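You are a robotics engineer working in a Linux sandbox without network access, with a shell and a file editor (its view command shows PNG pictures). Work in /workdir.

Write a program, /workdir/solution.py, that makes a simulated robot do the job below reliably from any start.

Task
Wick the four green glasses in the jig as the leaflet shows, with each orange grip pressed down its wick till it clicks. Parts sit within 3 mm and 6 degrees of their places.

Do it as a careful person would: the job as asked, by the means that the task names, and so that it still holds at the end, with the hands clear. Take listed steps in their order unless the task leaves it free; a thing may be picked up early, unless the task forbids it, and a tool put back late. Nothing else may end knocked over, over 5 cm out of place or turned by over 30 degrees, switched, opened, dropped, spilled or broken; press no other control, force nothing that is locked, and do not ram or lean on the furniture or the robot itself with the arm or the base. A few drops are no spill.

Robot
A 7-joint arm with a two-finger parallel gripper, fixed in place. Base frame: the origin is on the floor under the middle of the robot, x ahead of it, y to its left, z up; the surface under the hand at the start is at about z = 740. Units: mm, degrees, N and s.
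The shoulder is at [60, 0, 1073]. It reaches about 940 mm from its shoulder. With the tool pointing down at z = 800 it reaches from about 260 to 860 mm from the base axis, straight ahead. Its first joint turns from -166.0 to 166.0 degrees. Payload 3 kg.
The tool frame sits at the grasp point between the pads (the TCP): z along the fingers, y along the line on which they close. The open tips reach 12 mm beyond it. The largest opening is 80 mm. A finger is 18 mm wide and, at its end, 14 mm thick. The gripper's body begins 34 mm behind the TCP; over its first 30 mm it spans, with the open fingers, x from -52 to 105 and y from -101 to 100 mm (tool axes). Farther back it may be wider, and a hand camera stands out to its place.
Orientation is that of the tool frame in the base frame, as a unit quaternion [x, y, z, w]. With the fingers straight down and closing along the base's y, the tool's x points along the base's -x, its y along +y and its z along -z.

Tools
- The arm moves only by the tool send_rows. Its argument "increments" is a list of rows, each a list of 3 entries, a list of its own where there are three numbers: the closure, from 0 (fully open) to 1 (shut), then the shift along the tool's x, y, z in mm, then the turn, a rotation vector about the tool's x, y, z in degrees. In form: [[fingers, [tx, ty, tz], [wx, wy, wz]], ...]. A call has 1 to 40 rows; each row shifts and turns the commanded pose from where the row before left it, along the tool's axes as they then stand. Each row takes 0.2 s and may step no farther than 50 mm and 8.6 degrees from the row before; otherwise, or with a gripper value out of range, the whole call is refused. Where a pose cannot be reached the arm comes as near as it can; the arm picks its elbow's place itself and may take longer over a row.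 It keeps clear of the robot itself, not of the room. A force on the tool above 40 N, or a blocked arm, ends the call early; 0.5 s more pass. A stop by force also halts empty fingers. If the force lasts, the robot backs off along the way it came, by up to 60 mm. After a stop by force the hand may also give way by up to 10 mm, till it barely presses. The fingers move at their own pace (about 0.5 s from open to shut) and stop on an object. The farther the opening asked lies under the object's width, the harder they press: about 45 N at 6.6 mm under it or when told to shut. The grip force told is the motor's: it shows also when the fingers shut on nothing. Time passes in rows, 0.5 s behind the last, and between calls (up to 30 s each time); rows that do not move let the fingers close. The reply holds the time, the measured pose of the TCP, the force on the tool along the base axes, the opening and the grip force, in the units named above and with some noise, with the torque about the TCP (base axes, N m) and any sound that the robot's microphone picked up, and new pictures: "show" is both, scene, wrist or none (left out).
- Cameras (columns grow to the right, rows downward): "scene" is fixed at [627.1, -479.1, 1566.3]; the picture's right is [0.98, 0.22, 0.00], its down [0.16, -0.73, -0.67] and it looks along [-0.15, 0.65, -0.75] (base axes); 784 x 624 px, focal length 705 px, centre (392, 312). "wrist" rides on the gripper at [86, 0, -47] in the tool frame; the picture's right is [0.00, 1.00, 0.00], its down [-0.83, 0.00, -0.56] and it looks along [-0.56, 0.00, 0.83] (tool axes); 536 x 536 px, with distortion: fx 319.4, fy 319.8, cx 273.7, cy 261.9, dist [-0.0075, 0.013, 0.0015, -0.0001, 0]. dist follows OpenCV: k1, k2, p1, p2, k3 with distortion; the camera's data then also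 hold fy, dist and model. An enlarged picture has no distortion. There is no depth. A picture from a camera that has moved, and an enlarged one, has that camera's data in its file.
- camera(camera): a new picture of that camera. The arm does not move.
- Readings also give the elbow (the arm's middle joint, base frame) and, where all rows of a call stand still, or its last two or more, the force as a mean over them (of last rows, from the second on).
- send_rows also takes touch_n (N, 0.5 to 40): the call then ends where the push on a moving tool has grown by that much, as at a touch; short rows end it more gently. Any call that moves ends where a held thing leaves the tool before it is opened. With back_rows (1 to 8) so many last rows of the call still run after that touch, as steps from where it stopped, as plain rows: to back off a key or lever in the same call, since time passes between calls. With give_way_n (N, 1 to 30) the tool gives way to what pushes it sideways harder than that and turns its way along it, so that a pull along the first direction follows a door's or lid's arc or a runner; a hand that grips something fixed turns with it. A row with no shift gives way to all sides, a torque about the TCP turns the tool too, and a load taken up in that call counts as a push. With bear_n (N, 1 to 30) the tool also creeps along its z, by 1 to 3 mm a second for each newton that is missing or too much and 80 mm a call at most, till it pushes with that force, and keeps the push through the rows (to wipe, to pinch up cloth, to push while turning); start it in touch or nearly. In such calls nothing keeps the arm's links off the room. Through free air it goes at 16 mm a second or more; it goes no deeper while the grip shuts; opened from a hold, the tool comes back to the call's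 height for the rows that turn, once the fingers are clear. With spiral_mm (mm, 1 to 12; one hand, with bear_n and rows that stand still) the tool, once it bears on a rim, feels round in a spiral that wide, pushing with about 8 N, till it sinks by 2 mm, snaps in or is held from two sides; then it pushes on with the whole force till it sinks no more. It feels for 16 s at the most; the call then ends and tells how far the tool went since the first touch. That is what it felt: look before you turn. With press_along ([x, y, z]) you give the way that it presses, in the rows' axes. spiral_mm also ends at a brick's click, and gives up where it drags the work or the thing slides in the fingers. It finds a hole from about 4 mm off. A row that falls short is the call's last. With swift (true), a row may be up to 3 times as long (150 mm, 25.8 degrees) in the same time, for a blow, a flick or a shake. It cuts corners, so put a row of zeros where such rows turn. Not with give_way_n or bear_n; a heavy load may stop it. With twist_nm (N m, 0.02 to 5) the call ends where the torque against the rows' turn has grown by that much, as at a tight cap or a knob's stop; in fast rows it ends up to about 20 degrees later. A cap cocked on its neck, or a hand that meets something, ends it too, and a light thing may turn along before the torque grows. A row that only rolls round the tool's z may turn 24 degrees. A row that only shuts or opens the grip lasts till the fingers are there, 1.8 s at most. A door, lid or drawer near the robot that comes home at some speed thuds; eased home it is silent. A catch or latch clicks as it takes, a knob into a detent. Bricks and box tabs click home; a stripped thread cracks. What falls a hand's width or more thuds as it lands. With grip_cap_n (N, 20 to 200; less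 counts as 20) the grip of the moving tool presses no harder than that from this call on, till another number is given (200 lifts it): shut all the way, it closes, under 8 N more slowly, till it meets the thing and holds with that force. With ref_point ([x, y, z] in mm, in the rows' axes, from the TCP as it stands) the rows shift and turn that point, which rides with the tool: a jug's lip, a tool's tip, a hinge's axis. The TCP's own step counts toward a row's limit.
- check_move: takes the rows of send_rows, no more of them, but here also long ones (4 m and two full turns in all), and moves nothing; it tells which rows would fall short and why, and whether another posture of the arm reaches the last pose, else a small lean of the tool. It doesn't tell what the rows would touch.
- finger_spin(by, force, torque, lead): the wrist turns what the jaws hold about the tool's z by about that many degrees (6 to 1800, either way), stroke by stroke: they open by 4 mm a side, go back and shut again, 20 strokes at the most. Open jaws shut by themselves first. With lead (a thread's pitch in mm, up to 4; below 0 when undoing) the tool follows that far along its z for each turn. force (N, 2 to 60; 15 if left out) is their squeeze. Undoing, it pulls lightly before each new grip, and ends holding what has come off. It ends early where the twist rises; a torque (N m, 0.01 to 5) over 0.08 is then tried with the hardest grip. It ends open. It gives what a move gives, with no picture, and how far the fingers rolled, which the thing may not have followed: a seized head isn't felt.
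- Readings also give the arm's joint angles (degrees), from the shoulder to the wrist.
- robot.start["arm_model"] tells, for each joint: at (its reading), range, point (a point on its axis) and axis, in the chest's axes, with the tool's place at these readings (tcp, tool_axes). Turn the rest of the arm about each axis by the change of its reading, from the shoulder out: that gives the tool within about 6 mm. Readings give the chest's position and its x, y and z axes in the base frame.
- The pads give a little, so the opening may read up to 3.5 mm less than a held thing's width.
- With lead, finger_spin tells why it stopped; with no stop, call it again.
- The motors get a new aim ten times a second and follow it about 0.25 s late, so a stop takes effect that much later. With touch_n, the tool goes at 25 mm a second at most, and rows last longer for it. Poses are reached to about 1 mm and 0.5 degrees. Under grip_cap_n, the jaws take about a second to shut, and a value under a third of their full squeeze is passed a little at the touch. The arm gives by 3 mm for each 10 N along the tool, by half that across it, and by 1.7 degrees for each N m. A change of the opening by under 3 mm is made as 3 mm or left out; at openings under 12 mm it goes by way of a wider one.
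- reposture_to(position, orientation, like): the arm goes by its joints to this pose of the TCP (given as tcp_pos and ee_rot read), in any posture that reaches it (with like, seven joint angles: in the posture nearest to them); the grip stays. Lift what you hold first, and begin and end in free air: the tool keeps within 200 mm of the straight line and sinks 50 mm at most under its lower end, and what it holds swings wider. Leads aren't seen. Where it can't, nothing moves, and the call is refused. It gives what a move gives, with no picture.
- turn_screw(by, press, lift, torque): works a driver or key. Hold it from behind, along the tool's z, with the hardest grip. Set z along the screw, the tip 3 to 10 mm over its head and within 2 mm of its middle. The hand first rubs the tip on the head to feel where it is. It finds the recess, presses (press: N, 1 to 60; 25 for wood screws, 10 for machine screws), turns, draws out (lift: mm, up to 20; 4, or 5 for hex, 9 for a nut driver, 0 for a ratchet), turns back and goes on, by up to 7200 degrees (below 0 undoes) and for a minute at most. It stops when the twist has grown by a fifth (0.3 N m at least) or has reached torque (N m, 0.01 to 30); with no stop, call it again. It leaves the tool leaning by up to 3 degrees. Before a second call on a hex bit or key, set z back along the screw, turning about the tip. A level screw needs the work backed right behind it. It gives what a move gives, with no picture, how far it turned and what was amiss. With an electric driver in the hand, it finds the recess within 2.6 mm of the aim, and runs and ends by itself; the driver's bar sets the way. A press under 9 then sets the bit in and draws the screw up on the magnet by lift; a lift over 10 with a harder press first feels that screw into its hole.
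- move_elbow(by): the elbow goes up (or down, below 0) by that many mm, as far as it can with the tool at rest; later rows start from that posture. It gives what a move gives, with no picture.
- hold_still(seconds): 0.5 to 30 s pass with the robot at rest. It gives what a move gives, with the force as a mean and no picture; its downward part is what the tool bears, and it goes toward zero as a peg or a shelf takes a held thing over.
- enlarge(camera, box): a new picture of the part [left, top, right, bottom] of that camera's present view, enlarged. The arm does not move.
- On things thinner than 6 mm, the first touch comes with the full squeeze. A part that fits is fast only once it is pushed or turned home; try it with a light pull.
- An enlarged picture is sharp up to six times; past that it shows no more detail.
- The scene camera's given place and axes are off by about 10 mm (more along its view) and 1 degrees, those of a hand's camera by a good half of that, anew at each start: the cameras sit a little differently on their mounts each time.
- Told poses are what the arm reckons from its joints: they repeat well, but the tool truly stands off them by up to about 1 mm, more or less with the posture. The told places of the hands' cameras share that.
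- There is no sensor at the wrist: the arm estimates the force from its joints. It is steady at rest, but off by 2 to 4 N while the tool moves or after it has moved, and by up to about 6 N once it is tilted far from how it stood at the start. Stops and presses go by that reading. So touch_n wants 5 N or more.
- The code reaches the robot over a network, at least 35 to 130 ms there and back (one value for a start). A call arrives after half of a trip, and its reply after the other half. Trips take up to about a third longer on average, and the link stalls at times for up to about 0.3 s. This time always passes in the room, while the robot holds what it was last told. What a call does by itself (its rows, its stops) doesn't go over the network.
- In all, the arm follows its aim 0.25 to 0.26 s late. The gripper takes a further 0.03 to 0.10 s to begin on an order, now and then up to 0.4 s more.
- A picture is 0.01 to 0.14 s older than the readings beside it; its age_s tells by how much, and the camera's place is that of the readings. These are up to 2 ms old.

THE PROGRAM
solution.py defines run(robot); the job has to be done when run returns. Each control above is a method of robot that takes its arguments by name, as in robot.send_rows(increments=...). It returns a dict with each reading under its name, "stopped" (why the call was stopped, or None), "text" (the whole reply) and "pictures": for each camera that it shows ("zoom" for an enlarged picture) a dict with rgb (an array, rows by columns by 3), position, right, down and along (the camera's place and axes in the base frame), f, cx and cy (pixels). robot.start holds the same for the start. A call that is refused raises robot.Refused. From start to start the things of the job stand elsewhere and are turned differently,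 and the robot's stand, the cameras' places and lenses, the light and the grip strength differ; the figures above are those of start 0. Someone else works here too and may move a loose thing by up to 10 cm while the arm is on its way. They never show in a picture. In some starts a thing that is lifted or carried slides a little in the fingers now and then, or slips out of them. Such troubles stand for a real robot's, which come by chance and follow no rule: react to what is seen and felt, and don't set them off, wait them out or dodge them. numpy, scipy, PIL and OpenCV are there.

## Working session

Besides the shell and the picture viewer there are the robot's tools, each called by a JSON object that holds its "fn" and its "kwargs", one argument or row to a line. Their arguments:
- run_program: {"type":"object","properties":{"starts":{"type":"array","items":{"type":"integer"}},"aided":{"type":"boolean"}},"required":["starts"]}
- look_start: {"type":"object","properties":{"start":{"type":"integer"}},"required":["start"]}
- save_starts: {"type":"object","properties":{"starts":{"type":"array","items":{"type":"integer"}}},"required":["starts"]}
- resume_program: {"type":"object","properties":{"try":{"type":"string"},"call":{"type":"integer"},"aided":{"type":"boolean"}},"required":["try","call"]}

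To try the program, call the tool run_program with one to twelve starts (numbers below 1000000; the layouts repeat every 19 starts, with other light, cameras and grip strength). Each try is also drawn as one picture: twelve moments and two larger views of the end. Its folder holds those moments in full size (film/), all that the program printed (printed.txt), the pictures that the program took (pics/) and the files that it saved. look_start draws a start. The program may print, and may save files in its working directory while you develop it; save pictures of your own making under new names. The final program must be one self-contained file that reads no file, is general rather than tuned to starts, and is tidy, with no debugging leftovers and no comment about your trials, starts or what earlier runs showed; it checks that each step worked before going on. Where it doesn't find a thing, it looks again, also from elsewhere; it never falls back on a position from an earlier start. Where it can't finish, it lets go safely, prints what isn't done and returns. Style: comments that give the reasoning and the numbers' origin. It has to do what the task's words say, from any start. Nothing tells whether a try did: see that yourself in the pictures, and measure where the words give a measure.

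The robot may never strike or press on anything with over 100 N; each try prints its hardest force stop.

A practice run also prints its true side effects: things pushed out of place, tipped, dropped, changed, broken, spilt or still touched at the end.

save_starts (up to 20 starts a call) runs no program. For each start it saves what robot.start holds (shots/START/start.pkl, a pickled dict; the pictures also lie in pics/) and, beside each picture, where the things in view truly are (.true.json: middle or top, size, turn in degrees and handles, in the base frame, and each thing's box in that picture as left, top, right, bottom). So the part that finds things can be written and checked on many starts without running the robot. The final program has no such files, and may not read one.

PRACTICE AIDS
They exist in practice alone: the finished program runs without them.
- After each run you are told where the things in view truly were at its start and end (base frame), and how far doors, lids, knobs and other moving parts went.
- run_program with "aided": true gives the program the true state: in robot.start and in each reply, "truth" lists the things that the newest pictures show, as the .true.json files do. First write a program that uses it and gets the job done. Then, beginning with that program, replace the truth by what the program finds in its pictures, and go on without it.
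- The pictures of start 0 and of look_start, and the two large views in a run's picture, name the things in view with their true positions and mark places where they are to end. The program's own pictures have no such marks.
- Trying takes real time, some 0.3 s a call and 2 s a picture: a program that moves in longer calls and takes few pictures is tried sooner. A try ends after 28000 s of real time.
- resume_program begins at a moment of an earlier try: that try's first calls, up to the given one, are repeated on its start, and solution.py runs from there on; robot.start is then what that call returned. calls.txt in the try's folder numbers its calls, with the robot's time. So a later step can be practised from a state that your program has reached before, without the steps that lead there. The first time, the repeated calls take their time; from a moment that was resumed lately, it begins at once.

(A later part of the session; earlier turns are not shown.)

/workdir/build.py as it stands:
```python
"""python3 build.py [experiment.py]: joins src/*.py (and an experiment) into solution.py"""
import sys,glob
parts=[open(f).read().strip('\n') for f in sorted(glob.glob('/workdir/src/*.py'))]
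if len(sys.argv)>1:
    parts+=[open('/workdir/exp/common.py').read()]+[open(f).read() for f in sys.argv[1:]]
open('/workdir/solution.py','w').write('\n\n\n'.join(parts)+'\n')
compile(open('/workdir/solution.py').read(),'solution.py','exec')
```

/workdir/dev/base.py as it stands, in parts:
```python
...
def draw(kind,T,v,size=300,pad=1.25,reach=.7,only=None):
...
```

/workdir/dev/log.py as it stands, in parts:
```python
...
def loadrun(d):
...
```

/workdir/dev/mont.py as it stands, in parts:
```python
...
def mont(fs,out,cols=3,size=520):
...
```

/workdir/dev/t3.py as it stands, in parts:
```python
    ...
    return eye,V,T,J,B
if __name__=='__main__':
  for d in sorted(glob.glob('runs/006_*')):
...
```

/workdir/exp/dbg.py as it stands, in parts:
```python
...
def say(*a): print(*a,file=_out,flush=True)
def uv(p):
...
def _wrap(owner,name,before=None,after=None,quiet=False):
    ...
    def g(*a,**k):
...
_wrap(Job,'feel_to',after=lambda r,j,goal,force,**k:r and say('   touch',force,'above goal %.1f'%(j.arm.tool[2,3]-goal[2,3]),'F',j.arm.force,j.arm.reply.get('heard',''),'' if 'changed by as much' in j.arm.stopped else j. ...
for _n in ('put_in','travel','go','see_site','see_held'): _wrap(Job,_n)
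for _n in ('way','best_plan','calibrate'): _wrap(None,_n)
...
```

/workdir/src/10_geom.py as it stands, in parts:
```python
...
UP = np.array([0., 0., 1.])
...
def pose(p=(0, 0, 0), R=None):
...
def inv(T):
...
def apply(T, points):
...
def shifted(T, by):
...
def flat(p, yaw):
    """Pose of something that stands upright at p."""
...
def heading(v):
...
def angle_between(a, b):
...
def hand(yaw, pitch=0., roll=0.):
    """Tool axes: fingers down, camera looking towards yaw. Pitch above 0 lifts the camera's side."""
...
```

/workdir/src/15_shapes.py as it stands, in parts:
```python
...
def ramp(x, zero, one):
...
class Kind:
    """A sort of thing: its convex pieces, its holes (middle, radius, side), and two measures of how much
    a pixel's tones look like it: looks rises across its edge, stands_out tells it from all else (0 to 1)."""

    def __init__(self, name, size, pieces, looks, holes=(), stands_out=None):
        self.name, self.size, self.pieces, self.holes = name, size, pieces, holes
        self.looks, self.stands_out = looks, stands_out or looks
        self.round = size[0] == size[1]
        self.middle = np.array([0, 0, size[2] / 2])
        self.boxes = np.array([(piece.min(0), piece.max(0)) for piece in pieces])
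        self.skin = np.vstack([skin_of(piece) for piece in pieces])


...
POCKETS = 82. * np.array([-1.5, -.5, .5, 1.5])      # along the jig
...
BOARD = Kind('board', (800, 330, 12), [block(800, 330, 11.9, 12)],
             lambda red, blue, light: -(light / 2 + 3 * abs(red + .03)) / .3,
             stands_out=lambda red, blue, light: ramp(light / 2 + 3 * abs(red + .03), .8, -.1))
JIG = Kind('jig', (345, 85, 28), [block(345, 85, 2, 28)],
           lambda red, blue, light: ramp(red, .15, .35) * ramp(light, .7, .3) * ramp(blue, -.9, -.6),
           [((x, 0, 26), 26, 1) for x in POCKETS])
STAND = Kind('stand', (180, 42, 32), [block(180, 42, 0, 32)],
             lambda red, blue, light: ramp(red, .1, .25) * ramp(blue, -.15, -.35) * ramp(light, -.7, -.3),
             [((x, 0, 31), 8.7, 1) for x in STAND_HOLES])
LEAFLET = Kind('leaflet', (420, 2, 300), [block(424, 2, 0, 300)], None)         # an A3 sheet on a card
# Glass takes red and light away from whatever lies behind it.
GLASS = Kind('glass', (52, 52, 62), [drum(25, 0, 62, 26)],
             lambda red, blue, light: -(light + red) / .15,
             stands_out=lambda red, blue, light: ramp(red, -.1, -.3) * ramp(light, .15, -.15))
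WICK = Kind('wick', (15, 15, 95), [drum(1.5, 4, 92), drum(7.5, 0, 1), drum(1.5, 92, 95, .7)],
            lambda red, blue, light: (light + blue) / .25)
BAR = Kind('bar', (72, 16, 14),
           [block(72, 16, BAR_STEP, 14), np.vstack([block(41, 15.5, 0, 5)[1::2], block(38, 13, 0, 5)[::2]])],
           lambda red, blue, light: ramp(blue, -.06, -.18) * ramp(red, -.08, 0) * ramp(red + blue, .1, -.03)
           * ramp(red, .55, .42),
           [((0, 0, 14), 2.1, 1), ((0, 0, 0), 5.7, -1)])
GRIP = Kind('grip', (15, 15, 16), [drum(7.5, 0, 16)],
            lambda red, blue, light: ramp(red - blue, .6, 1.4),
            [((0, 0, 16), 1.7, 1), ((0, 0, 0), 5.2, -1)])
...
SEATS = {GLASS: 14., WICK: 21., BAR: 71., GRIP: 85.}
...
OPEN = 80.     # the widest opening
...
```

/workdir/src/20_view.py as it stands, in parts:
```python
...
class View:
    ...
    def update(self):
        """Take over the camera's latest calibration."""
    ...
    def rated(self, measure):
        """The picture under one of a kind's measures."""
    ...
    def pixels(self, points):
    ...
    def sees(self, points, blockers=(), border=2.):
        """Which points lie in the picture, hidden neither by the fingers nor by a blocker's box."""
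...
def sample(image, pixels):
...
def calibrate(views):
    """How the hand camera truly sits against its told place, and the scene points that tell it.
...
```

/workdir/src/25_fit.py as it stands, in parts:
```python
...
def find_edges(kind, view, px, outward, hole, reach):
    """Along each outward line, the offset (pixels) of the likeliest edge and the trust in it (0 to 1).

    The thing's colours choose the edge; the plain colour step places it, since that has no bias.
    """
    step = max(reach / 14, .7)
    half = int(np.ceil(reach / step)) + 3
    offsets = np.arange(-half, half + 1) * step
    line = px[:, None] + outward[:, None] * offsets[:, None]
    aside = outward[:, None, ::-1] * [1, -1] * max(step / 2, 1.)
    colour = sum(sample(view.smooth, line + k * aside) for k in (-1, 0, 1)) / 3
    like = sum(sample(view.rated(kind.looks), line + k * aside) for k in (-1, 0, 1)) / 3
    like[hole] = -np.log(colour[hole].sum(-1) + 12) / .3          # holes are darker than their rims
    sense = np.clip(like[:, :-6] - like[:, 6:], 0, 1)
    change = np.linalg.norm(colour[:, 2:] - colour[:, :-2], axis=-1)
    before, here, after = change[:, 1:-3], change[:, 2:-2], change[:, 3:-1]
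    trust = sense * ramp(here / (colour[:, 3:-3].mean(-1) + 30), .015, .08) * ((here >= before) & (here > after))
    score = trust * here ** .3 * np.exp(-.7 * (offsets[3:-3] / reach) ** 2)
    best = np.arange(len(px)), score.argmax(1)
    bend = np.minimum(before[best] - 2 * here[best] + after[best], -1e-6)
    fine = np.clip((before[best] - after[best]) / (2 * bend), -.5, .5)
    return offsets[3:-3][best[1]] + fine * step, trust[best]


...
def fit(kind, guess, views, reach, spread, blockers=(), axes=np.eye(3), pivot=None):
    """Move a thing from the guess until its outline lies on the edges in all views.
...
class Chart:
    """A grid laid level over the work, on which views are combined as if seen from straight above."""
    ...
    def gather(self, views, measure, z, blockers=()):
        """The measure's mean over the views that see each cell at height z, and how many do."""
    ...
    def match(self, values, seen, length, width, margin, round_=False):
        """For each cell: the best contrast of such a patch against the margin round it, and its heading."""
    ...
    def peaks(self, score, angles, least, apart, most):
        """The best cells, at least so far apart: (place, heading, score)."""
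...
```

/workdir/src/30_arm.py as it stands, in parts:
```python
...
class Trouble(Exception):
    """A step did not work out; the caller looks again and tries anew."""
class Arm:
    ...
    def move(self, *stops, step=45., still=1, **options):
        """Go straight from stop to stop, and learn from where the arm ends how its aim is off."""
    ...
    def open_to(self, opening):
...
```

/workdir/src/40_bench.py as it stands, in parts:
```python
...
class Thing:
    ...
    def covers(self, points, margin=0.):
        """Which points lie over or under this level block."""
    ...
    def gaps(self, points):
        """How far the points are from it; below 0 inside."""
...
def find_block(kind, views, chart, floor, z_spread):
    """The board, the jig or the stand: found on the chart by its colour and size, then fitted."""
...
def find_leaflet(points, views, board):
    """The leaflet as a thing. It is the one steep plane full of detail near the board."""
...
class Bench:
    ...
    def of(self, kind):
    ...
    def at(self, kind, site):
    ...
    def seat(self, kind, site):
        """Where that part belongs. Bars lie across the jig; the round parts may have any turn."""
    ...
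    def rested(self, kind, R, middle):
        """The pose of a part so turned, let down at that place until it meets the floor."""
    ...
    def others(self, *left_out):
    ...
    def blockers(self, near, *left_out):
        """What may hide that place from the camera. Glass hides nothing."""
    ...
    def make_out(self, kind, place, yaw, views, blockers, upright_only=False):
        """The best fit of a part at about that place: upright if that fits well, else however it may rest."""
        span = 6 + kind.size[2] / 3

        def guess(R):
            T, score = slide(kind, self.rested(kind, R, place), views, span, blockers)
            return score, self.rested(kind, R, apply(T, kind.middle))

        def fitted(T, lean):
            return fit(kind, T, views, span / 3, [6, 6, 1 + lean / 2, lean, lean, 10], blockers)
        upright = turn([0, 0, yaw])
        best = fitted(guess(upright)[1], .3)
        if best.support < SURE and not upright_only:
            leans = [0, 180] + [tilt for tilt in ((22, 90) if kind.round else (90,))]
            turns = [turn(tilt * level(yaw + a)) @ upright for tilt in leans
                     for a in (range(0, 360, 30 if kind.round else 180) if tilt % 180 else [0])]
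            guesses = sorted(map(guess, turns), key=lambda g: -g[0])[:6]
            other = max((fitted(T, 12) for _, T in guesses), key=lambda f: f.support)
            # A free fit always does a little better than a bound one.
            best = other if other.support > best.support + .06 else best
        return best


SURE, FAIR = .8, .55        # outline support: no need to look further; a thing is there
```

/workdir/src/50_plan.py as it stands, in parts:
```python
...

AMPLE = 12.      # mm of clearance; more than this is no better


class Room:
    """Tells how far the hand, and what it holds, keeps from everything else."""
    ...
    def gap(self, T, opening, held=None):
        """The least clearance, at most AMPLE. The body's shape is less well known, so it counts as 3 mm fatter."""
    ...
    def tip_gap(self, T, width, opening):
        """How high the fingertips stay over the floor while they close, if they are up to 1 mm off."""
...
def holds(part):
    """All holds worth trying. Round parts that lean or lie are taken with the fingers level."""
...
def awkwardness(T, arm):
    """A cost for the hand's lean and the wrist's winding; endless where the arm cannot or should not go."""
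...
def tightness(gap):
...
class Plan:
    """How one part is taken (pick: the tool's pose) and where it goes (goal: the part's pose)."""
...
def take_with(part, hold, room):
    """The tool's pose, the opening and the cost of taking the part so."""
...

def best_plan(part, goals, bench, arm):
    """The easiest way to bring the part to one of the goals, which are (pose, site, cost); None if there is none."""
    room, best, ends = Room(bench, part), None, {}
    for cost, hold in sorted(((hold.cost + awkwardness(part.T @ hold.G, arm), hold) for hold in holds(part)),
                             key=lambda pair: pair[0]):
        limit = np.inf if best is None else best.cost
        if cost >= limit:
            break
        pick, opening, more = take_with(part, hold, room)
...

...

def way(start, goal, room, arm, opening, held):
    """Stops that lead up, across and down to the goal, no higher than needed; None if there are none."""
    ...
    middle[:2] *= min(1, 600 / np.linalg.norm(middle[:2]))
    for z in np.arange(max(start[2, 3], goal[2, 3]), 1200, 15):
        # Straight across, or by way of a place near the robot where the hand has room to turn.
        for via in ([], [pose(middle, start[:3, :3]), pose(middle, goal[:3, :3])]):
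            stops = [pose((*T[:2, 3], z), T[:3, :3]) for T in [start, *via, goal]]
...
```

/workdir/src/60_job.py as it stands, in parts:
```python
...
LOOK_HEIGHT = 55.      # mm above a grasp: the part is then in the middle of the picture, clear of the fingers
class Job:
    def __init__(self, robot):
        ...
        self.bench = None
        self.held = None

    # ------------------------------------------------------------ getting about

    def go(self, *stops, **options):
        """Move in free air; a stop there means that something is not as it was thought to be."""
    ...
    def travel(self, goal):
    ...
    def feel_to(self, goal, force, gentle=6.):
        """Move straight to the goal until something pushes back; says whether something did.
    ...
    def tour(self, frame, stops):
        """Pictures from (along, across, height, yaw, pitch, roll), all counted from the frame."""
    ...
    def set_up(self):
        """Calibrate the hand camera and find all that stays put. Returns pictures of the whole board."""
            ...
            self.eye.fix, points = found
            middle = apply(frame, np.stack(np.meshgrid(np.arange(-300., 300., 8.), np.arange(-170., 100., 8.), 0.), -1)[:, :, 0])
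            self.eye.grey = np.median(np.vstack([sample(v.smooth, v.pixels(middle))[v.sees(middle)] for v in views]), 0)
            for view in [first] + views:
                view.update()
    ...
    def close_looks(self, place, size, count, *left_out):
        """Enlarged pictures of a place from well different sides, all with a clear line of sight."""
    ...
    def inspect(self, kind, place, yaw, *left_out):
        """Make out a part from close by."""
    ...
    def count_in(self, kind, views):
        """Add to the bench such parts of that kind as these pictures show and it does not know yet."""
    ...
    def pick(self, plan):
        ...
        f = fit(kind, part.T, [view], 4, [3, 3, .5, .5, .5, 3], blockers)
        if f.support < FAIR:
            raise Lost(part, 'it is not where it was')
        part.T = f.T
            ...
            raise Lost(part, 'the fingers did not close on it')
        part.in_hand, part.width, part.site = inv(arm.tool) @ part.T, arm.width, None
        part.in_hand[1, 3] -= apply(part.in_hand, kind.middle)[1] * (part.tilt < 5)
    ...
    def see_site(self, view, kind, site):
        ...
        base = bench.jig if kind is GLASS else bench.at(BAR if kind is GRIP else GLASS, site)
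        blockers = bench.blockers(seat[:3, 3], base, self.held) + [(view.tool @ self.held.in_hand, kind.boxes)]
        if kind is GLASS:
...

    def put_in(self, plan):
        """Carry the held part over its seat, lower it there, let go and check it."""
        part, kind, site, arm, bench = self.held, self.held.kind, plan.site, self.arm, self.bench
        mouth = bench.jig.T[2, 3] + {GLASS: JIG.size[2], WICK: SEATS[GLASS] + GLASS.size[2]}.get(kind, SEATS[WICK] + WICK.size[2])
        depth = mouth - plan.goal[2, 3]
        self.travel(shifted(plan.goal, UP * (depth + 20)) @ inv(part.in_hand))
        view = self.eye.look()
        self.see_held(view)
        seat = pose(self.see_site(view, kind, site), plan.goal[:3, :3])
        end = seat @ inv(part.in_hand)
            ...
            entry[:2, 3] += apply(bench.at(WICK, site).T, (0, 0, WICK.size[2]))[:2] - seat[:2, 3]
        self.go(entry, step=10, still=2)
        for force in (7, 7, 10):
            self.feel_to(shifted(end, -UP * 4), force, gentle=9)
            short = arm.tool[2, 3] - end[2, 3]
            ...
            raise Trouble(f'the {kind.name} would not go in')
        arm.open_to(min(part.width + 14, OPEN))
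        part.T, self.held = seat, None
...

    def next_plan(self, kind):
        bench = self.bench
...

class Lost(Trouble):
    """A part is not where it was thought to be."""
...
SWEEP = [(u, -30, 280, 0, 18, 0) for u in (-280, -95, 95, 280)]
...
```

```bash
cd /workdir; cat > /tmp/a.py <<'E'
exec(open('dev/log.py').read())
eye,V,D=loadrun('runs/012_start12'); print(eye.fix[:3,3],eye.grey,len(V))
t0=time.time(); fix,P=calibrate(V[:10]); print('cal',time.time()-t0,fix[:3,3],len(P))
eye.fix=fix
for v in V: v.update()
J=flat([502,231,752],-45); chart=Chart(J,(-560,-340),(560,340),4)
L=apply(inv(J),P); print(np.median(L[(abs(L[:,0])<165)&(abs(L[:,1])<37)&(abs(L[:,2]-28)<20),2]))
for kind,vs,z in ((BOARD,V[:5],740),(JIG,V[1:10],752),(STAND,V[1:10],752)):
    score, angles = chart.match(*chart.gather(vs, kind.stands_out, z+kind.size[2]), *kind.size[:2], 12)
    for p,yaw,sc in chart.peaks(score, angles, .1, 40, 1):
        f=fit(kind, flat([*p[:2], z], yaw), vs, 10, [15, 15, .01, .05, .05, 4])
        print(kind.name,apply(inv(J),p)[:2].round(),yaw,round(sc,2),apply(inv(J),f.T[:3,3]).round(1),round(f.support,2),np.round(f.shares,2))
b=find_block(BOARD,V[:5],chart,740,.01); print(b, b and find_leaflet(P,V[:10],b))
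mont([v.rgb[:,:,::-1].copy() for v in V[:10]],'/tmp/m.png',5,300)
E
python3 /tmp/a.py
```

```text
[-0.53 -0.89 -6.73] [110.35  88.34  77.15] 20
cal 3.218477487564087 [-0.54 -0.76 -6.61] 1626
27.826015720084797
board [152. -72.] -41.25000000000001 0.15 [148.6 -70.3 -12. ] 0.07 [0.03 0.13 0.09 0.08 0.08]
jig [0. 0.] -45.00000000000001 0.93 [ 0.7  0.1 -0. ] 0.78 [0.63 0.81 0.75 0.73 0.83 0.75 0.89 0.69 0.81]
stand [292. -60.] 133.2535362629228 0.51 [296.  -60.2   0. ] 0.85 [0.   0.   0.85 0.89 0.   0.   0.86 0.   0.55]
None None
```

View /tmp/m.png

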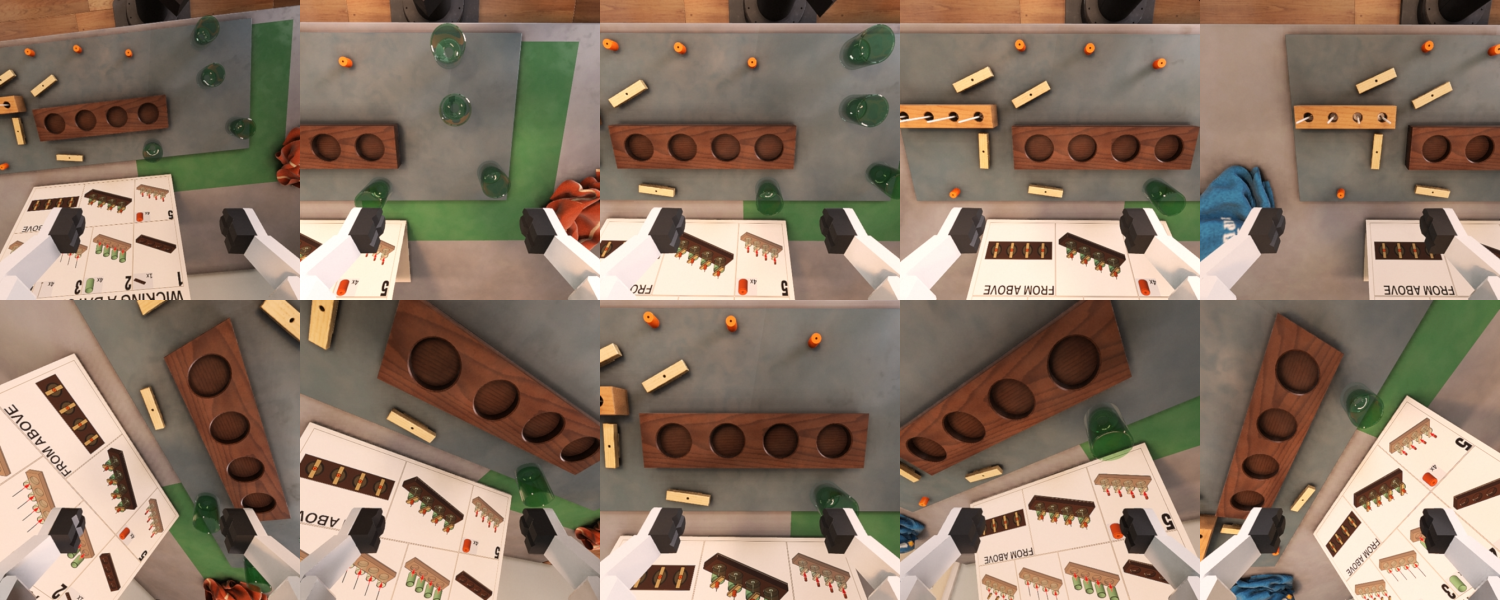

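```bash
cd /workdir; python3 - <<'E'
s=open('src/60_job.py').read()
a=s.index("            middle = apply(frame, np.stack"); b=s.index("            for view in [first] + views:")
s=s[:a]+'''            # Most of what lies round the jig is bare board.
            around = Chart(frame, (-340, -170), (340, 100), 8).points
            bare = ~jig.covers(around, 35)
            self.eye.grey = np.median(np.vstack([sample(view.smooth, view.pixels(around))[view.sees(around) & bare]
                                                 for view in views[:len(SWEEP)]]), 0)
'''+s[b:]
open('src/60_job.py','w').write(s)
E
python3 build.py exp/dbg.py
```

```text
(no output)
```

{"fn": "run_program", "kwargs": {
  "starts": [12],
  "aided": true
}}

```text
start 12: the program ran to its end; ended at 169 s after 76 calls; force stops 0; side effects: none; picture: runs/013_start12/film.png
truly, at the start (base frame, mm): wicking jig middle [502.0, 231.0, 766.0], turned -45.0 degrees; candle glass middle [251.0, 380.0, 783.0], turned 26.0 degrees; candle glass middle [483.0, 387.0, 783.0], turned 9.0 degrees; candle glass middle [293.0, 526.0, 783.0], turned -133.0 degrees; candle glass middle [192.0, 305.0, 783.0], turned 178.0 degrees; waxed wick middle [622.0, 26.0, 805.0], turned -45.0 degrees; waxed wick middle [653.0, -5.0, 805.0], turned -45.0 degrees; waxed wick middle [684.0, -36.0, 805.0], turned -45.0 degrees; waxed wick middle [715.0, -67.0, 805.0], turned -45.0 degrees; centring bar middle [675.0, 72.0, 759.0], turned 41.0 degrees; centring bar middle [651.0, 221.0, 759.0], turned 126.0 degrees; centring bar middle [585.0, -26.0, 759.0], turned 159.0 degrees; centring bar middle [530.0, 64.0, 759.0], turned 163.0 degrees; wick grip middle [331.0, 188.0, 760.0], turned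 -57.0 degrees; wick grip middle [403.0, 83.0, 760.0], turned 78.0 degrees; wick grip middle [484.0, -4.0, 760.0], turned -21.0 degrees
truly, at the end (base frame, mm): wicking jig middle [502.0, 231.0, 766.0], turned -45.0 degrees; candle glass middle [414.0, 317.0, 797.0], turned -5.0 degrees; candle glass middle [483.0, 387.0, 783.0], turned 9.0 degrees; candle glass middle [293.0, 526.0, 783.0], turned -133.0 degrees; candle glass middle [472.0, 259.0, 797.0], turned 117.0 degrees; waxed wick middle [622.0, 26.0, 805.0], turned -45.0 degrees; waxed wick middle [653.0, -5.0, 805.0], turned -45.0 degrees; waxed wick middle [684.0, -36.0, 805.0], turned -45.0 degrees; waxed wick middle [715.0, -67.0, 805.0], turned -45.0 degrees; centring bar middle [675.0, 72.0, 759.0], turned 41.0 degrees; centring bar middle [651.0, 221.0, 759.0], turned 126.0 degrees; centring bar middle [585.0, -26.0, 759.0], turned 159.0 degrees; centring bar middle [530.0, 64.0, 759.0], turned 163.0 degrees; wick grip middle [331.0, 188.0, 760.0], turned -57.0 degrees; wick grip middle [403.0, 83.0, 760.0], turned 78.0 degrees; wick grip middle [484.0, -4.0, 760.0], turned -21.0 degrees
ENDED Lost('glass: it is not where it was')
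```

```bash
cd /workdir; cat $(ls -d runs/* | tail -1)/steps.txt | cut -c1-220
```

```text
setup fix [-0.7  -0.86 -6.66] [ 0.43  0.27 -0.21] grey [127.1  117.12 104.58] z 751.9 [[0, -35, 739.9], [295, -60, 751.9], [40, 183, 739.9]]
   inspect glass [-124, 97, 784.1] v12 sup 0.74 [0.73 0.7  0.78] err [ 0.2 -0.   1.1] tilt 179.2/0
count glass [([-283, -72, 782.1], 0), ([-272, -166, 782.5], 0), ([-357, 61, 782.9], 0), ([-124, 97, 784.1], 179)]
count wick [([229, -60, 805.3], 0), ([317, -60, 805.3], 0), ([361, -60, 805.4], 0), ([273, -60, 805.4], 0)]
   inspect bar [137, -98, 758.3] v15 sup 0.91 [0.9  0.91 0.93] err [ 0.   0.2 -0.7] tilt 0.0/0
   inspect bar [112, 99, 758.9] v18 sup 0.98 [0.97 0.98 0.98] err [ 0.7  0.3 -0.1] tilt 0.0/0
   inspect bar [234, 10, 758.6] v21 sup 0.93 [0.98 0.98 0.84] err [-0.1 -0.  -0.4] tilt 0.0/0
   inspect bar [240, -123, 758.5] v24 sup 0.98 [0.98 0.98 0.97] err [ 0.1 -0.3 -0.5] tilt 0.0/0
count bar [([137, -98, 758.3], 0), ([112, 99, 758.9], 0), ([234, 10, 758.6], 0), ([240, -123, 758.5], 0)]
count grip [([307, 105, 760.1], 0), ([34, -174, 759.5], 0), ([153, -179, 759.5], 0), ([-91, -151, 759.3], 0)]
PICK glass [-283, -72, 782.1] tilt 0 hand [69, 0, 0] key [0. 0. 0.] open 68 site 0 [39, 0, 0] cost 0.0 call 50
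      fit#0 glass v25 sup 0.80 moved [-0.3  0.3  0.3] 0.1deg err [ 0.4  0.5 -0.6] tilt 0.2/0
   width 52.1 23.9
      fit#1 glass v26 sup 0.76 moved [0.9 0.9 0.1] 1.8deg err [ 1.4  1.3 -0.8] tilt 1.8/0
      fit#2 jig v26 sup 0.60 moved [-0.5 -0.4 -0. ] 0.0deg err [ 0.3 -0.8 -0.2] tilt 0.0/0
   touch 7 above goal 3.9 F [-1.7 -0.5 -0.3]  
      fit#3 glass v27 sup 0.75 moved [-0.7 -0.1 -0.2] 0.0deg err [ 0.5 -0.1 -0.4] tilt 0.0/0
PICK glass [-272, -165, 782.5] tilt 0 hand [67, 0, 0] key [0. 0. 0.] open 68 site 1 [6, 0, 0] cost 0.0 call 62
      fit#4 glass v28 sup 0.95 moved [-1.  -0.4  0.3] 0.2deg err [-0.2  0.  -0.2] tilt 0.2/0
   width 52.1 24.3
      fit#5 glass v29 sup 0.69 moved [ 2.4  0.4 -0.6] 3.0deg err [ 2.8  0.1 -0.6] tilt 3.3/1
      fit#6 jig v29 sup 0.74 moved [1.1 0.9 0. ] 0.0deg err [ 1.4  0.1 -0.1] tilt 0.0/0
   touch 7 above goal 3.9 F [-2.5 -1.2  0.7]  
      fit#7 glass v30 sup 0.72 moved [-1.6 -1.  -0.4] 0.1deg err [ 0.8  0.  -0.6] tilt 0.1/0
PICK glass [-357, 61, 782.9] tilt 0 hand [66, 0, 0] key [0. 0. 0.] open 68 site 2 [5, 0, 0] cost 0.0 call 74
      fit#8 glass v31 sup 0.52 moved [-0.2  0.1 -0.1] 0.1deg err [ 0.1  0.5 -0.2] tilt 0.1/0
  !! pick glass: it is not where it was | t 168.8 tcp [-358, 61, 855.4] w 68.9
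ENDED glass: it is not where it was
cpu {'calibrate': 4, 'set_up': 14, 'inspect': 2, 'count_in': 8, 'best_plan': 3} views 32
```

```bash
cd /workdir; cat > dev/show.py <<'E'
"""show.py RUN fit# ... | vN : overlays of logged fits / plain views"""
exec(open('/workdir/dev/log.py').read())
KINDS={k.name:k for k in (BOARD,JIG,STAND,LEAFLET,GLASS,WICK,BAR,GRIP)}
def rundir(x): return x if '/' in x else sorted(glob.glob('/workdir/runs/'+x+'*'))[-1]
if __name__=='__main__':
    eye,V,D=loadrun(rundir(sys.argv[1])); ims=[]; size=int(os.environ.get('S',400))
    for a in sys.argv[2:]:
        if a[0]=='v': im=cv2.resize(V[int(a[1:])].rgb[:,:,::-1].copy(),(size,size),interpolation=cv2.INTER_AREA); cv2.putText(im,a,(2,14),0,.5,(0,255,255)); ims.append(im); continue
        name,guess,T,vs,aa,kk,sup=D['fits'][int(a)]
        for n in vs:
            im=draw(KINDS[name],T,V[n],size); cv2.putText(im,'#%s v%d %.2f'%(a,n,sup),(2,14),0,.5,(0,255,255)); ims.append(im)
    mont(ims,'/tmp/m.png',min(len(ims),1800//size),size)
E
S=450 python3 dev/show.py 013 0 1 3 4 5 7 8 v11
```

```text
(no output)
```

View /tmp/m.png

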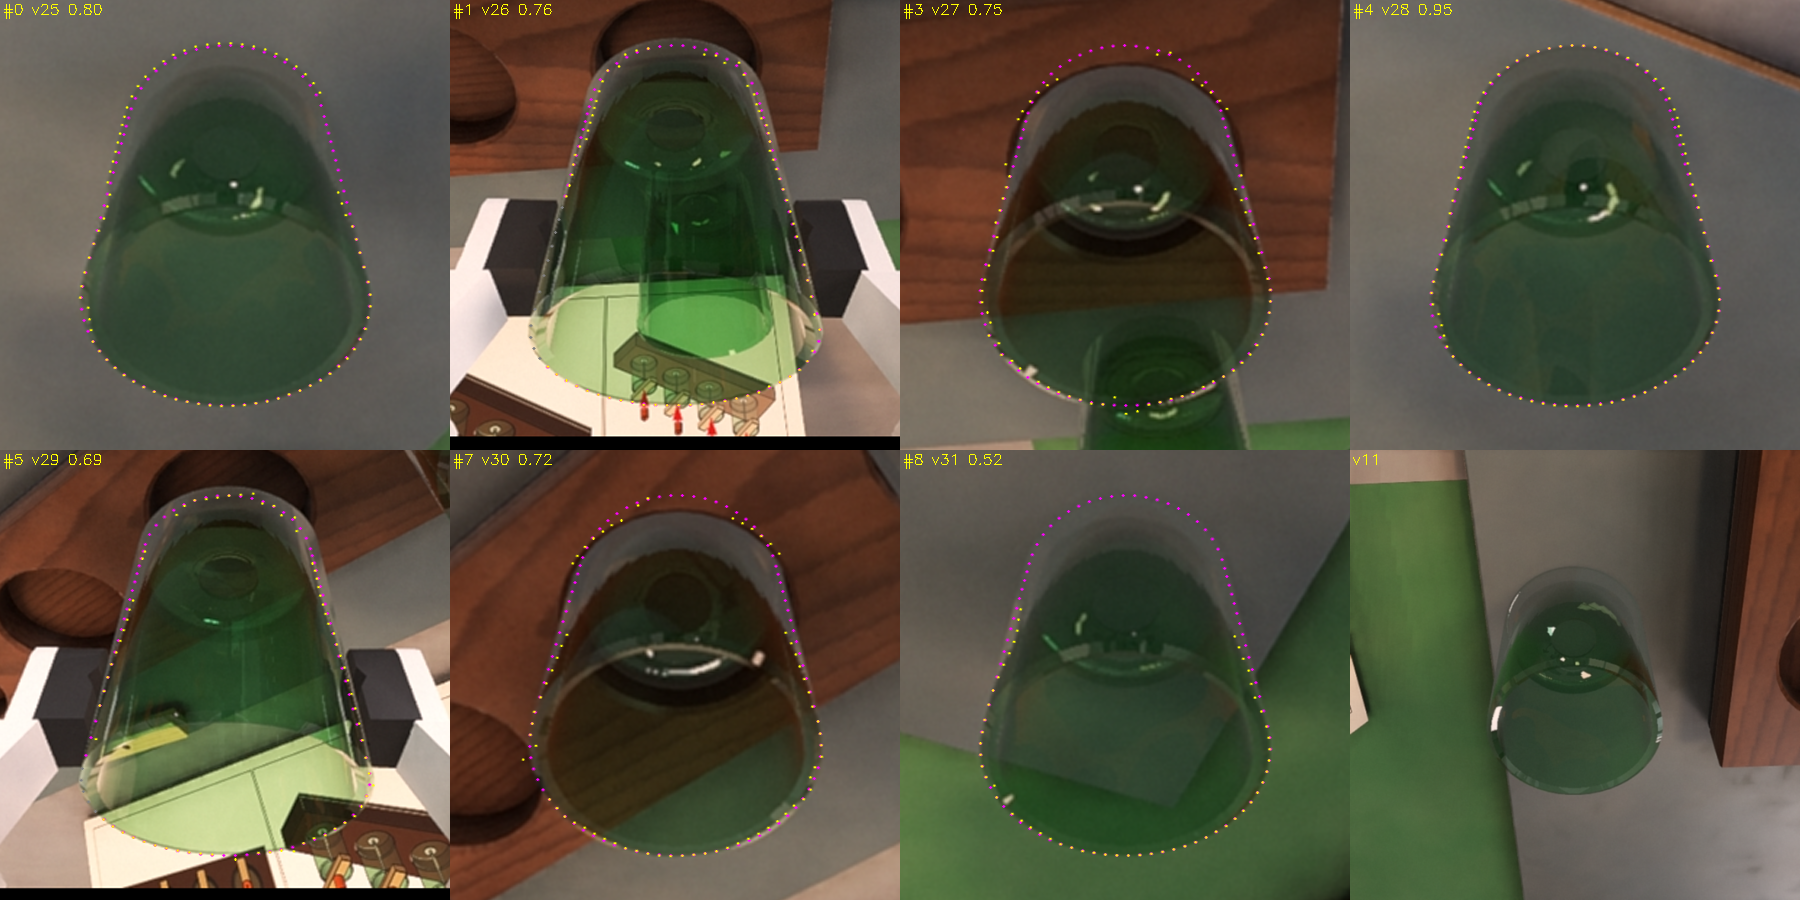

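```bash
cd /workdir; python3 - <<'E'
s=open('src/15_shapes.py').read()
s=s.replace('''    """A sort of thing: its convex pieces, its holes (middle, radius, side), and two measures of how much
    a pixel's tones look like it: looks rises across its edge, stands_out tells it from all else (0 to 1)."""

    def __init__(self, name, size, pieces, looks, holes=(), stands_out=None):
        self.name, self.size, self.pieces, self.holes = name, size, pieces, holes
        self.looks, self.stands_out = looks, stands_out or looks
''','''    """A sort of thing: its convex pieces, its holes (middle, radius, side) and measures of a pixel's tones.

    looks (or else also) rises by 1 or more across a clear edge into it; stands_out tells it from all else (0 to 1).
    """

    def __init__(self, name, size, pieces, looks, holes=(), stands_out=None, also=None):
        self.name, self.size, self.pieces, self.holes = name, size, pieces, holes
        self.looks, self.stands_out, self.also = looks, stands_out or looks, also
''')
s=s.replace("# Glass takes red and light away from whatever lies behind it.","# Glass takes red and light away from whatever lies behind it, but where it is seen at a graze it mirrors the board.")
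s=s.replace("ramp(red, -.1, -.3) * ramp(light, .15, -.15))","ramp(red, -.1, -.3) * ramp(light, .15, -.15),\n             also=lambda red, blue, light: -np.sqrt(red ** 2 + blue ** 2 + (light + .2) ** 2 / 4) / .15)")
open('src/15_shapes.py','w').write(s)
s=open('src/25_fit.py').read()
old=s[s.index("    colour = sum(sample(view.smooth"):s.index("    change = np.linalg.norm")]
new='''
    def profile(image):
        return sum(sample(image, line + k * aside) for k in (-2, -1, 0, 1, 2)) / 5
    colour = profile(view.smooth)
    like = np.array([profile(view.rated(measure)) for measure in (kind.looks, kind.also) if measure])
    like[:, hole] = -np.log(colour[hole].sum(-1) + 12) / .3          # holes are darker than their rims
    sense = np.clip(like[..., :-6] - like[..., 6:], 0, 1).max(0)
'''
s=s.replace(old,new).replace("aside = outward[:, None, ::-1] * [1, -1] * max(step / 2, 1.)","aside = outward[:, None, ::-1] * [1, -1] * max(step / 3, .8)")
open('src/25_fit.py','w').write(s)
s=open('src/40_bench.py').read()
s=s.replace("leans = [0, 180] + [tilt for tilt in ((22, 90) if kind.round else (90,))]","leans = {GLASS: (0, 22, 90), BAR: (0, 90, 180), GRIP: (0, 90, 180)}[kind]")
open('src/40_bench.py','w').write(s)
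s=open('src/60_job.py').read()
s=s.replace("blockers = bench.blockers(seat[:3, 3], base, self.held)","blockers = bench.blockers(seat[:3, 3], base, self.held)")
open('src/60_job.py','w').write(s)
E
cat > dev/refit.py <<'E'
"""refit.py kind RUN... : repeats the logged fits with the present code"""
exec(open('/workdir/dev/show.py').read().split("if __name__")[0])
def truth_err(kind,T,v):
    C=[t for t in v.truth or [] if t['name'].split()[-1]==kind.name]
    if not C: return None,None
    m=apply(T,kind.middle); t=min(C,key=lambda t:np.linalg.norm(t['centre']-m)); return m-t['centre'],t['tilt']
if __name__=='__main__':
  for r in sys.argv[2:]:
    eye,V,D=loadrun(rundir(r))
    for i,(name,guess,T,vs,a,k,sup) in enumerate(D['fits']):
        if name!=sys.argv[1]: continue
        f=fit(KINDS[name],guess,[V[n] for n in vs],*a,**k); e0,t=truth_err(KINDS[name],T,V[vs[-1]]); e,_=truth_err(KINDS[name],f.T,V[vs[-1]])
        print(r,i,'%.2f>%.2f'%(sup,f.support),np.round(e0,1),np.round(e,1),'tilt %.1f>%.1f/%s'%(angle_between(T[:3,2],UP),angle_between(f.T[:3,2],UP),t))
E
python3 dev/refit.py glass 013
```

```text
013 0 0.80>0.80 [ 0.4  0.5 -0.6] [ 0.4  0.5 -0.6] tilt 0.2>0.2/0
013 1 0.76>0.80 [ 1.4  1.3 -0.8] [-0.9 -0.9  0.3] tilt 1.8>1.1/0
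013 3 0.75>0.93 [ 0.5 -0.1 -0.4] [ 0.  -0.1 -0.2] tilt 0.0>0.0/0
013 4 0.95>0.95 [-0.2  0.  -0.2] [-0.2  0.  -0.2] tilt 0.2>0.2/0
013 5 0.69>0.78 [ 2.8  0.1 -0.6] [-0.4 -0.5  0.8] tilt 3.3>0.7/1
013 7 0.72>0.97 [ 0.8  0.  -0.6] [ 0.4 -0.2 -0.4] tilt 0.1>0.1/0
013 8 0.52>0.61 [ 0.1  0.5 -0.2] [-0.   0.4 -0.1] tilt 0.1>0.1/0
```

```bash
cd /workdir; python3 - <<'E'
s=open('src/50_plan.py').read()
a=s.index("def best_plan("); b=s.index("def way(")
s=s[:a]+'''def best_plan(part, ends, bench, arm):
    """The easiest way to take the part and bring it to an end; None if there is none.

    ends(G) lists the ends for a hold G as (the part's pose, site, cost).
    """
    room, best, known = Room(bench, part), None, {}
    for cost, hold in sorted(((hold.cost + awkwardness(part.T @ hold.G, arm), hold) for hold in holds(part)),
                             key=lambda pair: pair[0]):
        limit = np.inf if best is None else best.cost
        if cost >= limit:
            break
        pick, opening, more = take_with(part, hold, room)
        if cost + more >= limit:
            continue
        G = inv(part.T) @ pick
        key = hold.key + (round(float(np.linalg.norm(G[:3, 3] - hold.G[:3, 3]))),)
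        if key not in known:
            known[key] = best_end(G, hold.width, ends(G), room, arm)
        tool, site, last = known[key]
        if cost + more + last < limit:
            best = Plan(part, hold, pick, opening, tool @ inv(G), site, cost + more + last)
    return best


def best_end(G, width, ends, room, arm):
    """The end that leaves the hand most at ease: the tool's pose there, the site and the cost."""
    best = None, None, np.inf
    for cost, T, site in sorted(((cost + awkwardness(goal @ G, arm), goal @ G, site) for goal, site, cost in ends),
                                key=lambda end: end[0]):
        if cost >= best[2]:
            break
        opening = min(width + 2 * LET_GO, OPEN)
        cost += tightness(min(room.gap(T, width), room.gap(T, opening)))
        if cost < best[2] and room.tip_gap(T, width, opening) > .5:
            best = T, site, cost
    return best


def seats(kind, sites, bench):
    """Ends at these sites, with each turn that the part may have there."""
    ends = [(bench.seat(kind, site) @ flat((0, 0, 0), yaw), site, .05 * n)
            for n, site in enumerate(sites) for yaw in range(0, 360, 15 if kind.round else 180)]
    return lambda G: ends


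def clearings(part, bench):
    """Ends on a free patch of the board, the more upright the better, for a part that needs a new hold."""
    kind = part.kind
    grid = Chart(bench.board.T, (-340, -110), (341, 111), 20).points.reshape(-1, 3) + UP * BOARD.size[2]
    free = np.min([thing.gaps(grid) for thing in bench.others(part)], 0)
    merit = np.minimum(free, 110) - np.linalg.norm(grid - part.middle, axis=1) / 15 - abs(np.linalg.norm(grid[:, :2], axis=1) - 560) / 8
    merit[free < 45] = -np.inf
    spots = []
    while len(spots) < 3 and np.isfinite(merit.max()):
        spots.append(grid[merit.argmax()])
        merit[np.linalg.norm(grid - spots[-1], axis=1) < 80] = -np.inf

    def ends(G):
        found = []
        for pitch in np.arange(-30., 46., 7.5):
            R = hand(0, pitch) @ G[:3, :3].T
            tilt = angle_between(R[:, 2], UP)
            rest = 90 * round(tilt / 90)
            # Bars and grips drop flat from 20 degrees (they tip at 37 and more); the tall parts must stand true.
            if abs(tilt - rest) < (20 if kind in (BAR, GRIP) or rest else 4) and (kind.round or abs(R[2, 0]) < .1):
                for spot in spots:
                    T = shifted(bench.rested(kind, R, spot), -spot)
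                    found += [(flat(spot, yaw) @ T, None, rest / 12 + abs(tilt - rest) / 8) for yaw in range(0, 360, 30)]
        return found
    return ends


'''+s[b:]
s=s.replace("AMPLE = 12.      # mm of clearance; more than this is no better","AMPLE = 12.      # mm of clearance; more than this is no better\nLET_GO = 7.      # mm that each finger backs off to let go")
open('src/50_plan.py','w').write(s)

s=open('src/60_job.py').read()
s=s.replace("arm.open_to(min(part.width + 14, OPEN))","arm.open_to(min(part.width + 2 * LET_GO, OPEN))")
a=s.index("    def next_plan("); b=s.index("class Lost(")
s=s[:a]+'''    def put_down(self, goal):
        """Set the held part down on the board, and see how it has settled."""
        part, arm = self.held, self.arm
        end = goal @ inv(part.in_hand)
        self.travel(shifted(end, UP * 20))
        self.feel_to(shifted(end, -UP * 8), 7, gentle=14)
        arm.open_to(min(part.width + 2 * LET_GO, OPEN))
        part.T, self.held = arm.tool @ part.in_hand, None
        self.go(shifted(arm.aim, UP * LOOK_HEIGHT), step=15)
        self.look_again(part)

    def look_again(self, part):
        f = self.inspect(part.kind, part.middle, heading(part.T[:3, 0]), part)
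        if f.support < FAIR:
            raise Lost(part, 'it is not where it was left')
        part.T = f.T

    # ------------------------------------------------------------ the order of work

    def open_sites(self, kind):
        """The sites that lack this part and have all that comes before it."""
        earlier = list(SEATS)[:list(SEATS).index(kind)]
        return [site for site in range(len(POCKETS))
                if not self.bench.at(kind, site) and all(self.bench.at(other, site) for other in earlier)]

    def advance(self, kind):
        """Bring one more part to its seat, or at least into a better place to take it from."""
        bench, arm = self.bench, self.arm
        to_seats = seats(kind, self.open_sites(kind), bench)
        if self.held is None:
            # The ones that lie askew go first, while there is a choice of sites.
            loose = sorted((part for part in bench.of(kind) if part.site is None), key=lambda part: -round(part.tilt / 20))
            plans = itertools.chain((best_plan(part, to_seats, bench, arm) for part in loose),
                                    (best_plan(part, clearings(part, bench), bench, arm) for part in loose))
            plan = next((plan for plan in plans if plan is not None), None)
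            if plan is None:
                raise Trouble(f'no {kind.name} is to be had')
            self.pick(plan)
            goal, site = plan.goal, plan.site
        else:
            part, G = self.held, inv(self.held.in_hand)
            ends = clearings(part, bench)(G) + (to_seats(G) if part.misses < 2 and part.kind is kind else [])
            ends = [(goal, site, cost + 20 * (site is None)) for goal, site, cost in ends]
            tool, site, cost = best_end(G, part.width, ends, Room(bench, part), arm)
            if tool is None:
                raise Trouble(f'there is nowhere to set the {part.kind.name} down')
            goal = tool @ part.in_hand
        if site is None:
            self.put_down(goal)
        else:
            self.put_in(goal, site)

    def search(self, kind, near=None):
        """Look for missing parts: round the last known place first, then over the whole board."""
        bench = self.bench
        if near is not None:
            self.count_in(kind, self.close_looks(np.array([*near[:2], bench.jig.T[2, 3] + 10]), 240, 3))
        if len(bench.of(kind)) < len(POCKETS):
            self.sweeps += 1
            turn_, lean = ((0, 0), (35, 10), (-35, 10))[self.sweeps % 3]
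            self.count_in(kind, self.tour(bench.jig.T, [(u, v, 260, turn_, lean, 0) for v, row in (
                (-110, (-300, -100, 100, 300)), (40, (280, 95, -95, -280))) for u in row]))

    def recover(self, trouble, kind):
        self.arm.move(shifted(self.arm.aim, UP * 30), step=15)
        if isinstance(trouble, Lost):
            part = trouble.part
            self.bench.parts.remove(part)
            self.arm.open_to(OPEN)
            self.arm.move(pose((*self.arm.aim[:2, 3], max(self.arm.aim[2, 3], self.bench.jig.T[2, 3] + 150)), self.arm.aim[:3, :3]))
            self.search(part.kind, part.middle)
        elif self.held is not None:
            self.held.misses += 1
        elif len(self.bench.of(kind)) < len(POCKETS):
            self.search(kind)

    def work(self):
        views = self.set_up()
        for kind in SEATS:
            self.count_in(kind, views)
        for kind in SEATS:
            if len(self.bench.of(kind)) < len(POCKETS):
                self.search(kind)
        for kind in SEATS:
            trouble = None
            for _ in range(14):
                try:
                    if trouble is not None:
                        last, trouble = trouble, None
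                        self.recover(last, kind)
                    if not self.open_sites(kind):
                        break
                    self.advance(kind)
                except Trouble as new:
                    trouble = new
        self.travel(pose((*self.arm.aim[:2, 3], self.bench.jig.T[2, 3] + 250), self.arm.aim[:3, :3]))
        for kind in SEATS:
            missing = [site + 1 for site in range(len(POCKETS)) if not self.bench.at(kind, site)]
            if missing:
                print(f'Not done: no {kind.name} at pocket', *missing)


'''+s[b:]
s=s.replace("        self.held = None\n\n    # ---","        self.held = None\n        self.sweeps = 0\n\n    # ---",1)
s=s.replace("def put_in(self, plan):","def put_in(self, goal, site):").replace("part, kind, site, arm, bench = self.held, self.held.kind, plan.site, self.arm, self.bench","part, kind, arm, bench = self.held, self.held.kind, self.arm, self.bench")
s=s.replace("plan.goal[2, 3]","goal[2, 3]").replace("shifted(plan.goal, UP","shifted(goal, UP").replace("plan.goal[:3, :3])","goal[:3, :3])")
s=s.replace("        self.go(entry, step=10, still=2)\n","        self.go(entry, step=10, still=2)\n        arm.clicks = 0\n")
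s=s.replace("part.in_hand, part.width, part.site = inv(arm.tool) @ part.T, arm.width, None","part.in_hand, part.width, part.misses = inv(arm.tool) @ part.T, arm.width, 0")
s=s.replace("        if f.support < FAIR:\n            raise Lost(part, 'it is not where it was')","        if f.support < .45:\n            raise Lost(part, 'it is not where it was')")
open('src/60_job.py','w').write(s)
s=open('exp/dbg.py').read()
s=s.replace("for _n in ('put_in','travel'","_wrap(Job,'put_down',before=lambda j,g:say('   PUT DOWN',uv(g[:3,3]),'tilt %d'%angle_between(g[:3,2],UP)))\n_wrap(Job,'search',before=lambda j,k,n=None:say('SEARCH',k.name))\nfor _n in ('advance','put_in','travel'")
open('exp/dbg.py','w').write(s)
E
python3 build.py exp/dbg.py
```

```text
(no output)
```

{"fn": "run_program", "kwargs": {
  "starts": [12],
  "aided": true
}}

```text
start 12: the program ran to its end; ended at 469 s after 243 calls; force stops 0; side effects: wicking wick is still touched; picture: runs/014_start12/film.png
truly, at the start (base frame, mm): wicking jig middle [502.0, 231.0, 766.0], turned -45.0 degrees; candle glass middle [251.0, 380.0, 783.0], turned 26.0 degrees; candle glass middle [483.0, 387.0, 783.0], turned 9.0 degrees; candle glass middle [293.0, 526.0, 783.0], turned -133.0 degrees; candle glass middle [192.0, 305.0, 783.0], turned 178.0 degrees; waxed wick middle [622.0, 26.0, 805.0], turned -45.0 degrees; waxed wick middle [653.0, -5.0, 805.0], turned -45.0 degrees; waxed wick middle [684.0, -36.0, 805.0], turned -45.0 degrees; waxed wick middle [715.0, -67.0, 805.0], turned -45.0 degrees; centring bar middle [675.0, 72.0, 759.0], turned 41.0 degrees; centring bar middle [651.0, 221.0, 759.0], turned 126.0 degrees; centring bar middle [585.0, -26.0, 759.0], turned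 159.0 degrees; centring bar middle [530.0, 64.0, 759.0], turned 163.0 degrees; wick grip middle [331.0, 188.0, 760.0], turned -57.0 degrees; wick grip middle [403.0, 83.0, 760.0], turned 78.0 degrees; wick grip middle [484.0, -4.0, 760.0], turned -21.0 degrees
truly, at the end (base frame, mm): wicking jig middle [502.0, 231.0, 766.0], turned -45.0 degrees; candle glass middle [416.0, 317.0, 797.0], turned 12.0 degrees; candle glass middle [590.0, 144.0, 797.0], turned -35.0 degrees; candle glass middle [532.0, 202.0, 797.0], turned 151.0 degrees; candle glass middle [474.0, 260.0, 797.0], turned 102.0 degrees; waxed wick middle [622.0, 26.0, 805.0], turned -45.0 degrees; waxed wick middle [653.0, -5.0, 805.0], turned -45.0 degrees; waxed wick middle [416.0, 317.0, 961.0], turned 17.0 degrees; waxed wick middle [715.0, -67.0, 805.0], turned -45.0 degrees; centring bar middle [675.0, 72.0, 759.0], turned 41.0 degrees; centring bar middle [651.0, 221.0, 759.0], turned 126.0 degrees; centring bar middle [585.0, -26.0, 759.0], turned 159.0 degrees; centring bar middle [530.0, 64.0, 759.0], turned 163.0 degrees; wick grip middle [331.0, 188.0, 760.0], turned -57.0 degrees; wick grip middle [403.0, 83.0, 760.0], turned 78.0 degrees; wick grip middle [484.0, -4.0, 760.0], turned -21.0 degrees
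Not done: no wick at pocket 1 2 3 4
Not done: no bar at pocket 1 2 3 4
Not done: no grip at pocket 1 2 3 4
```

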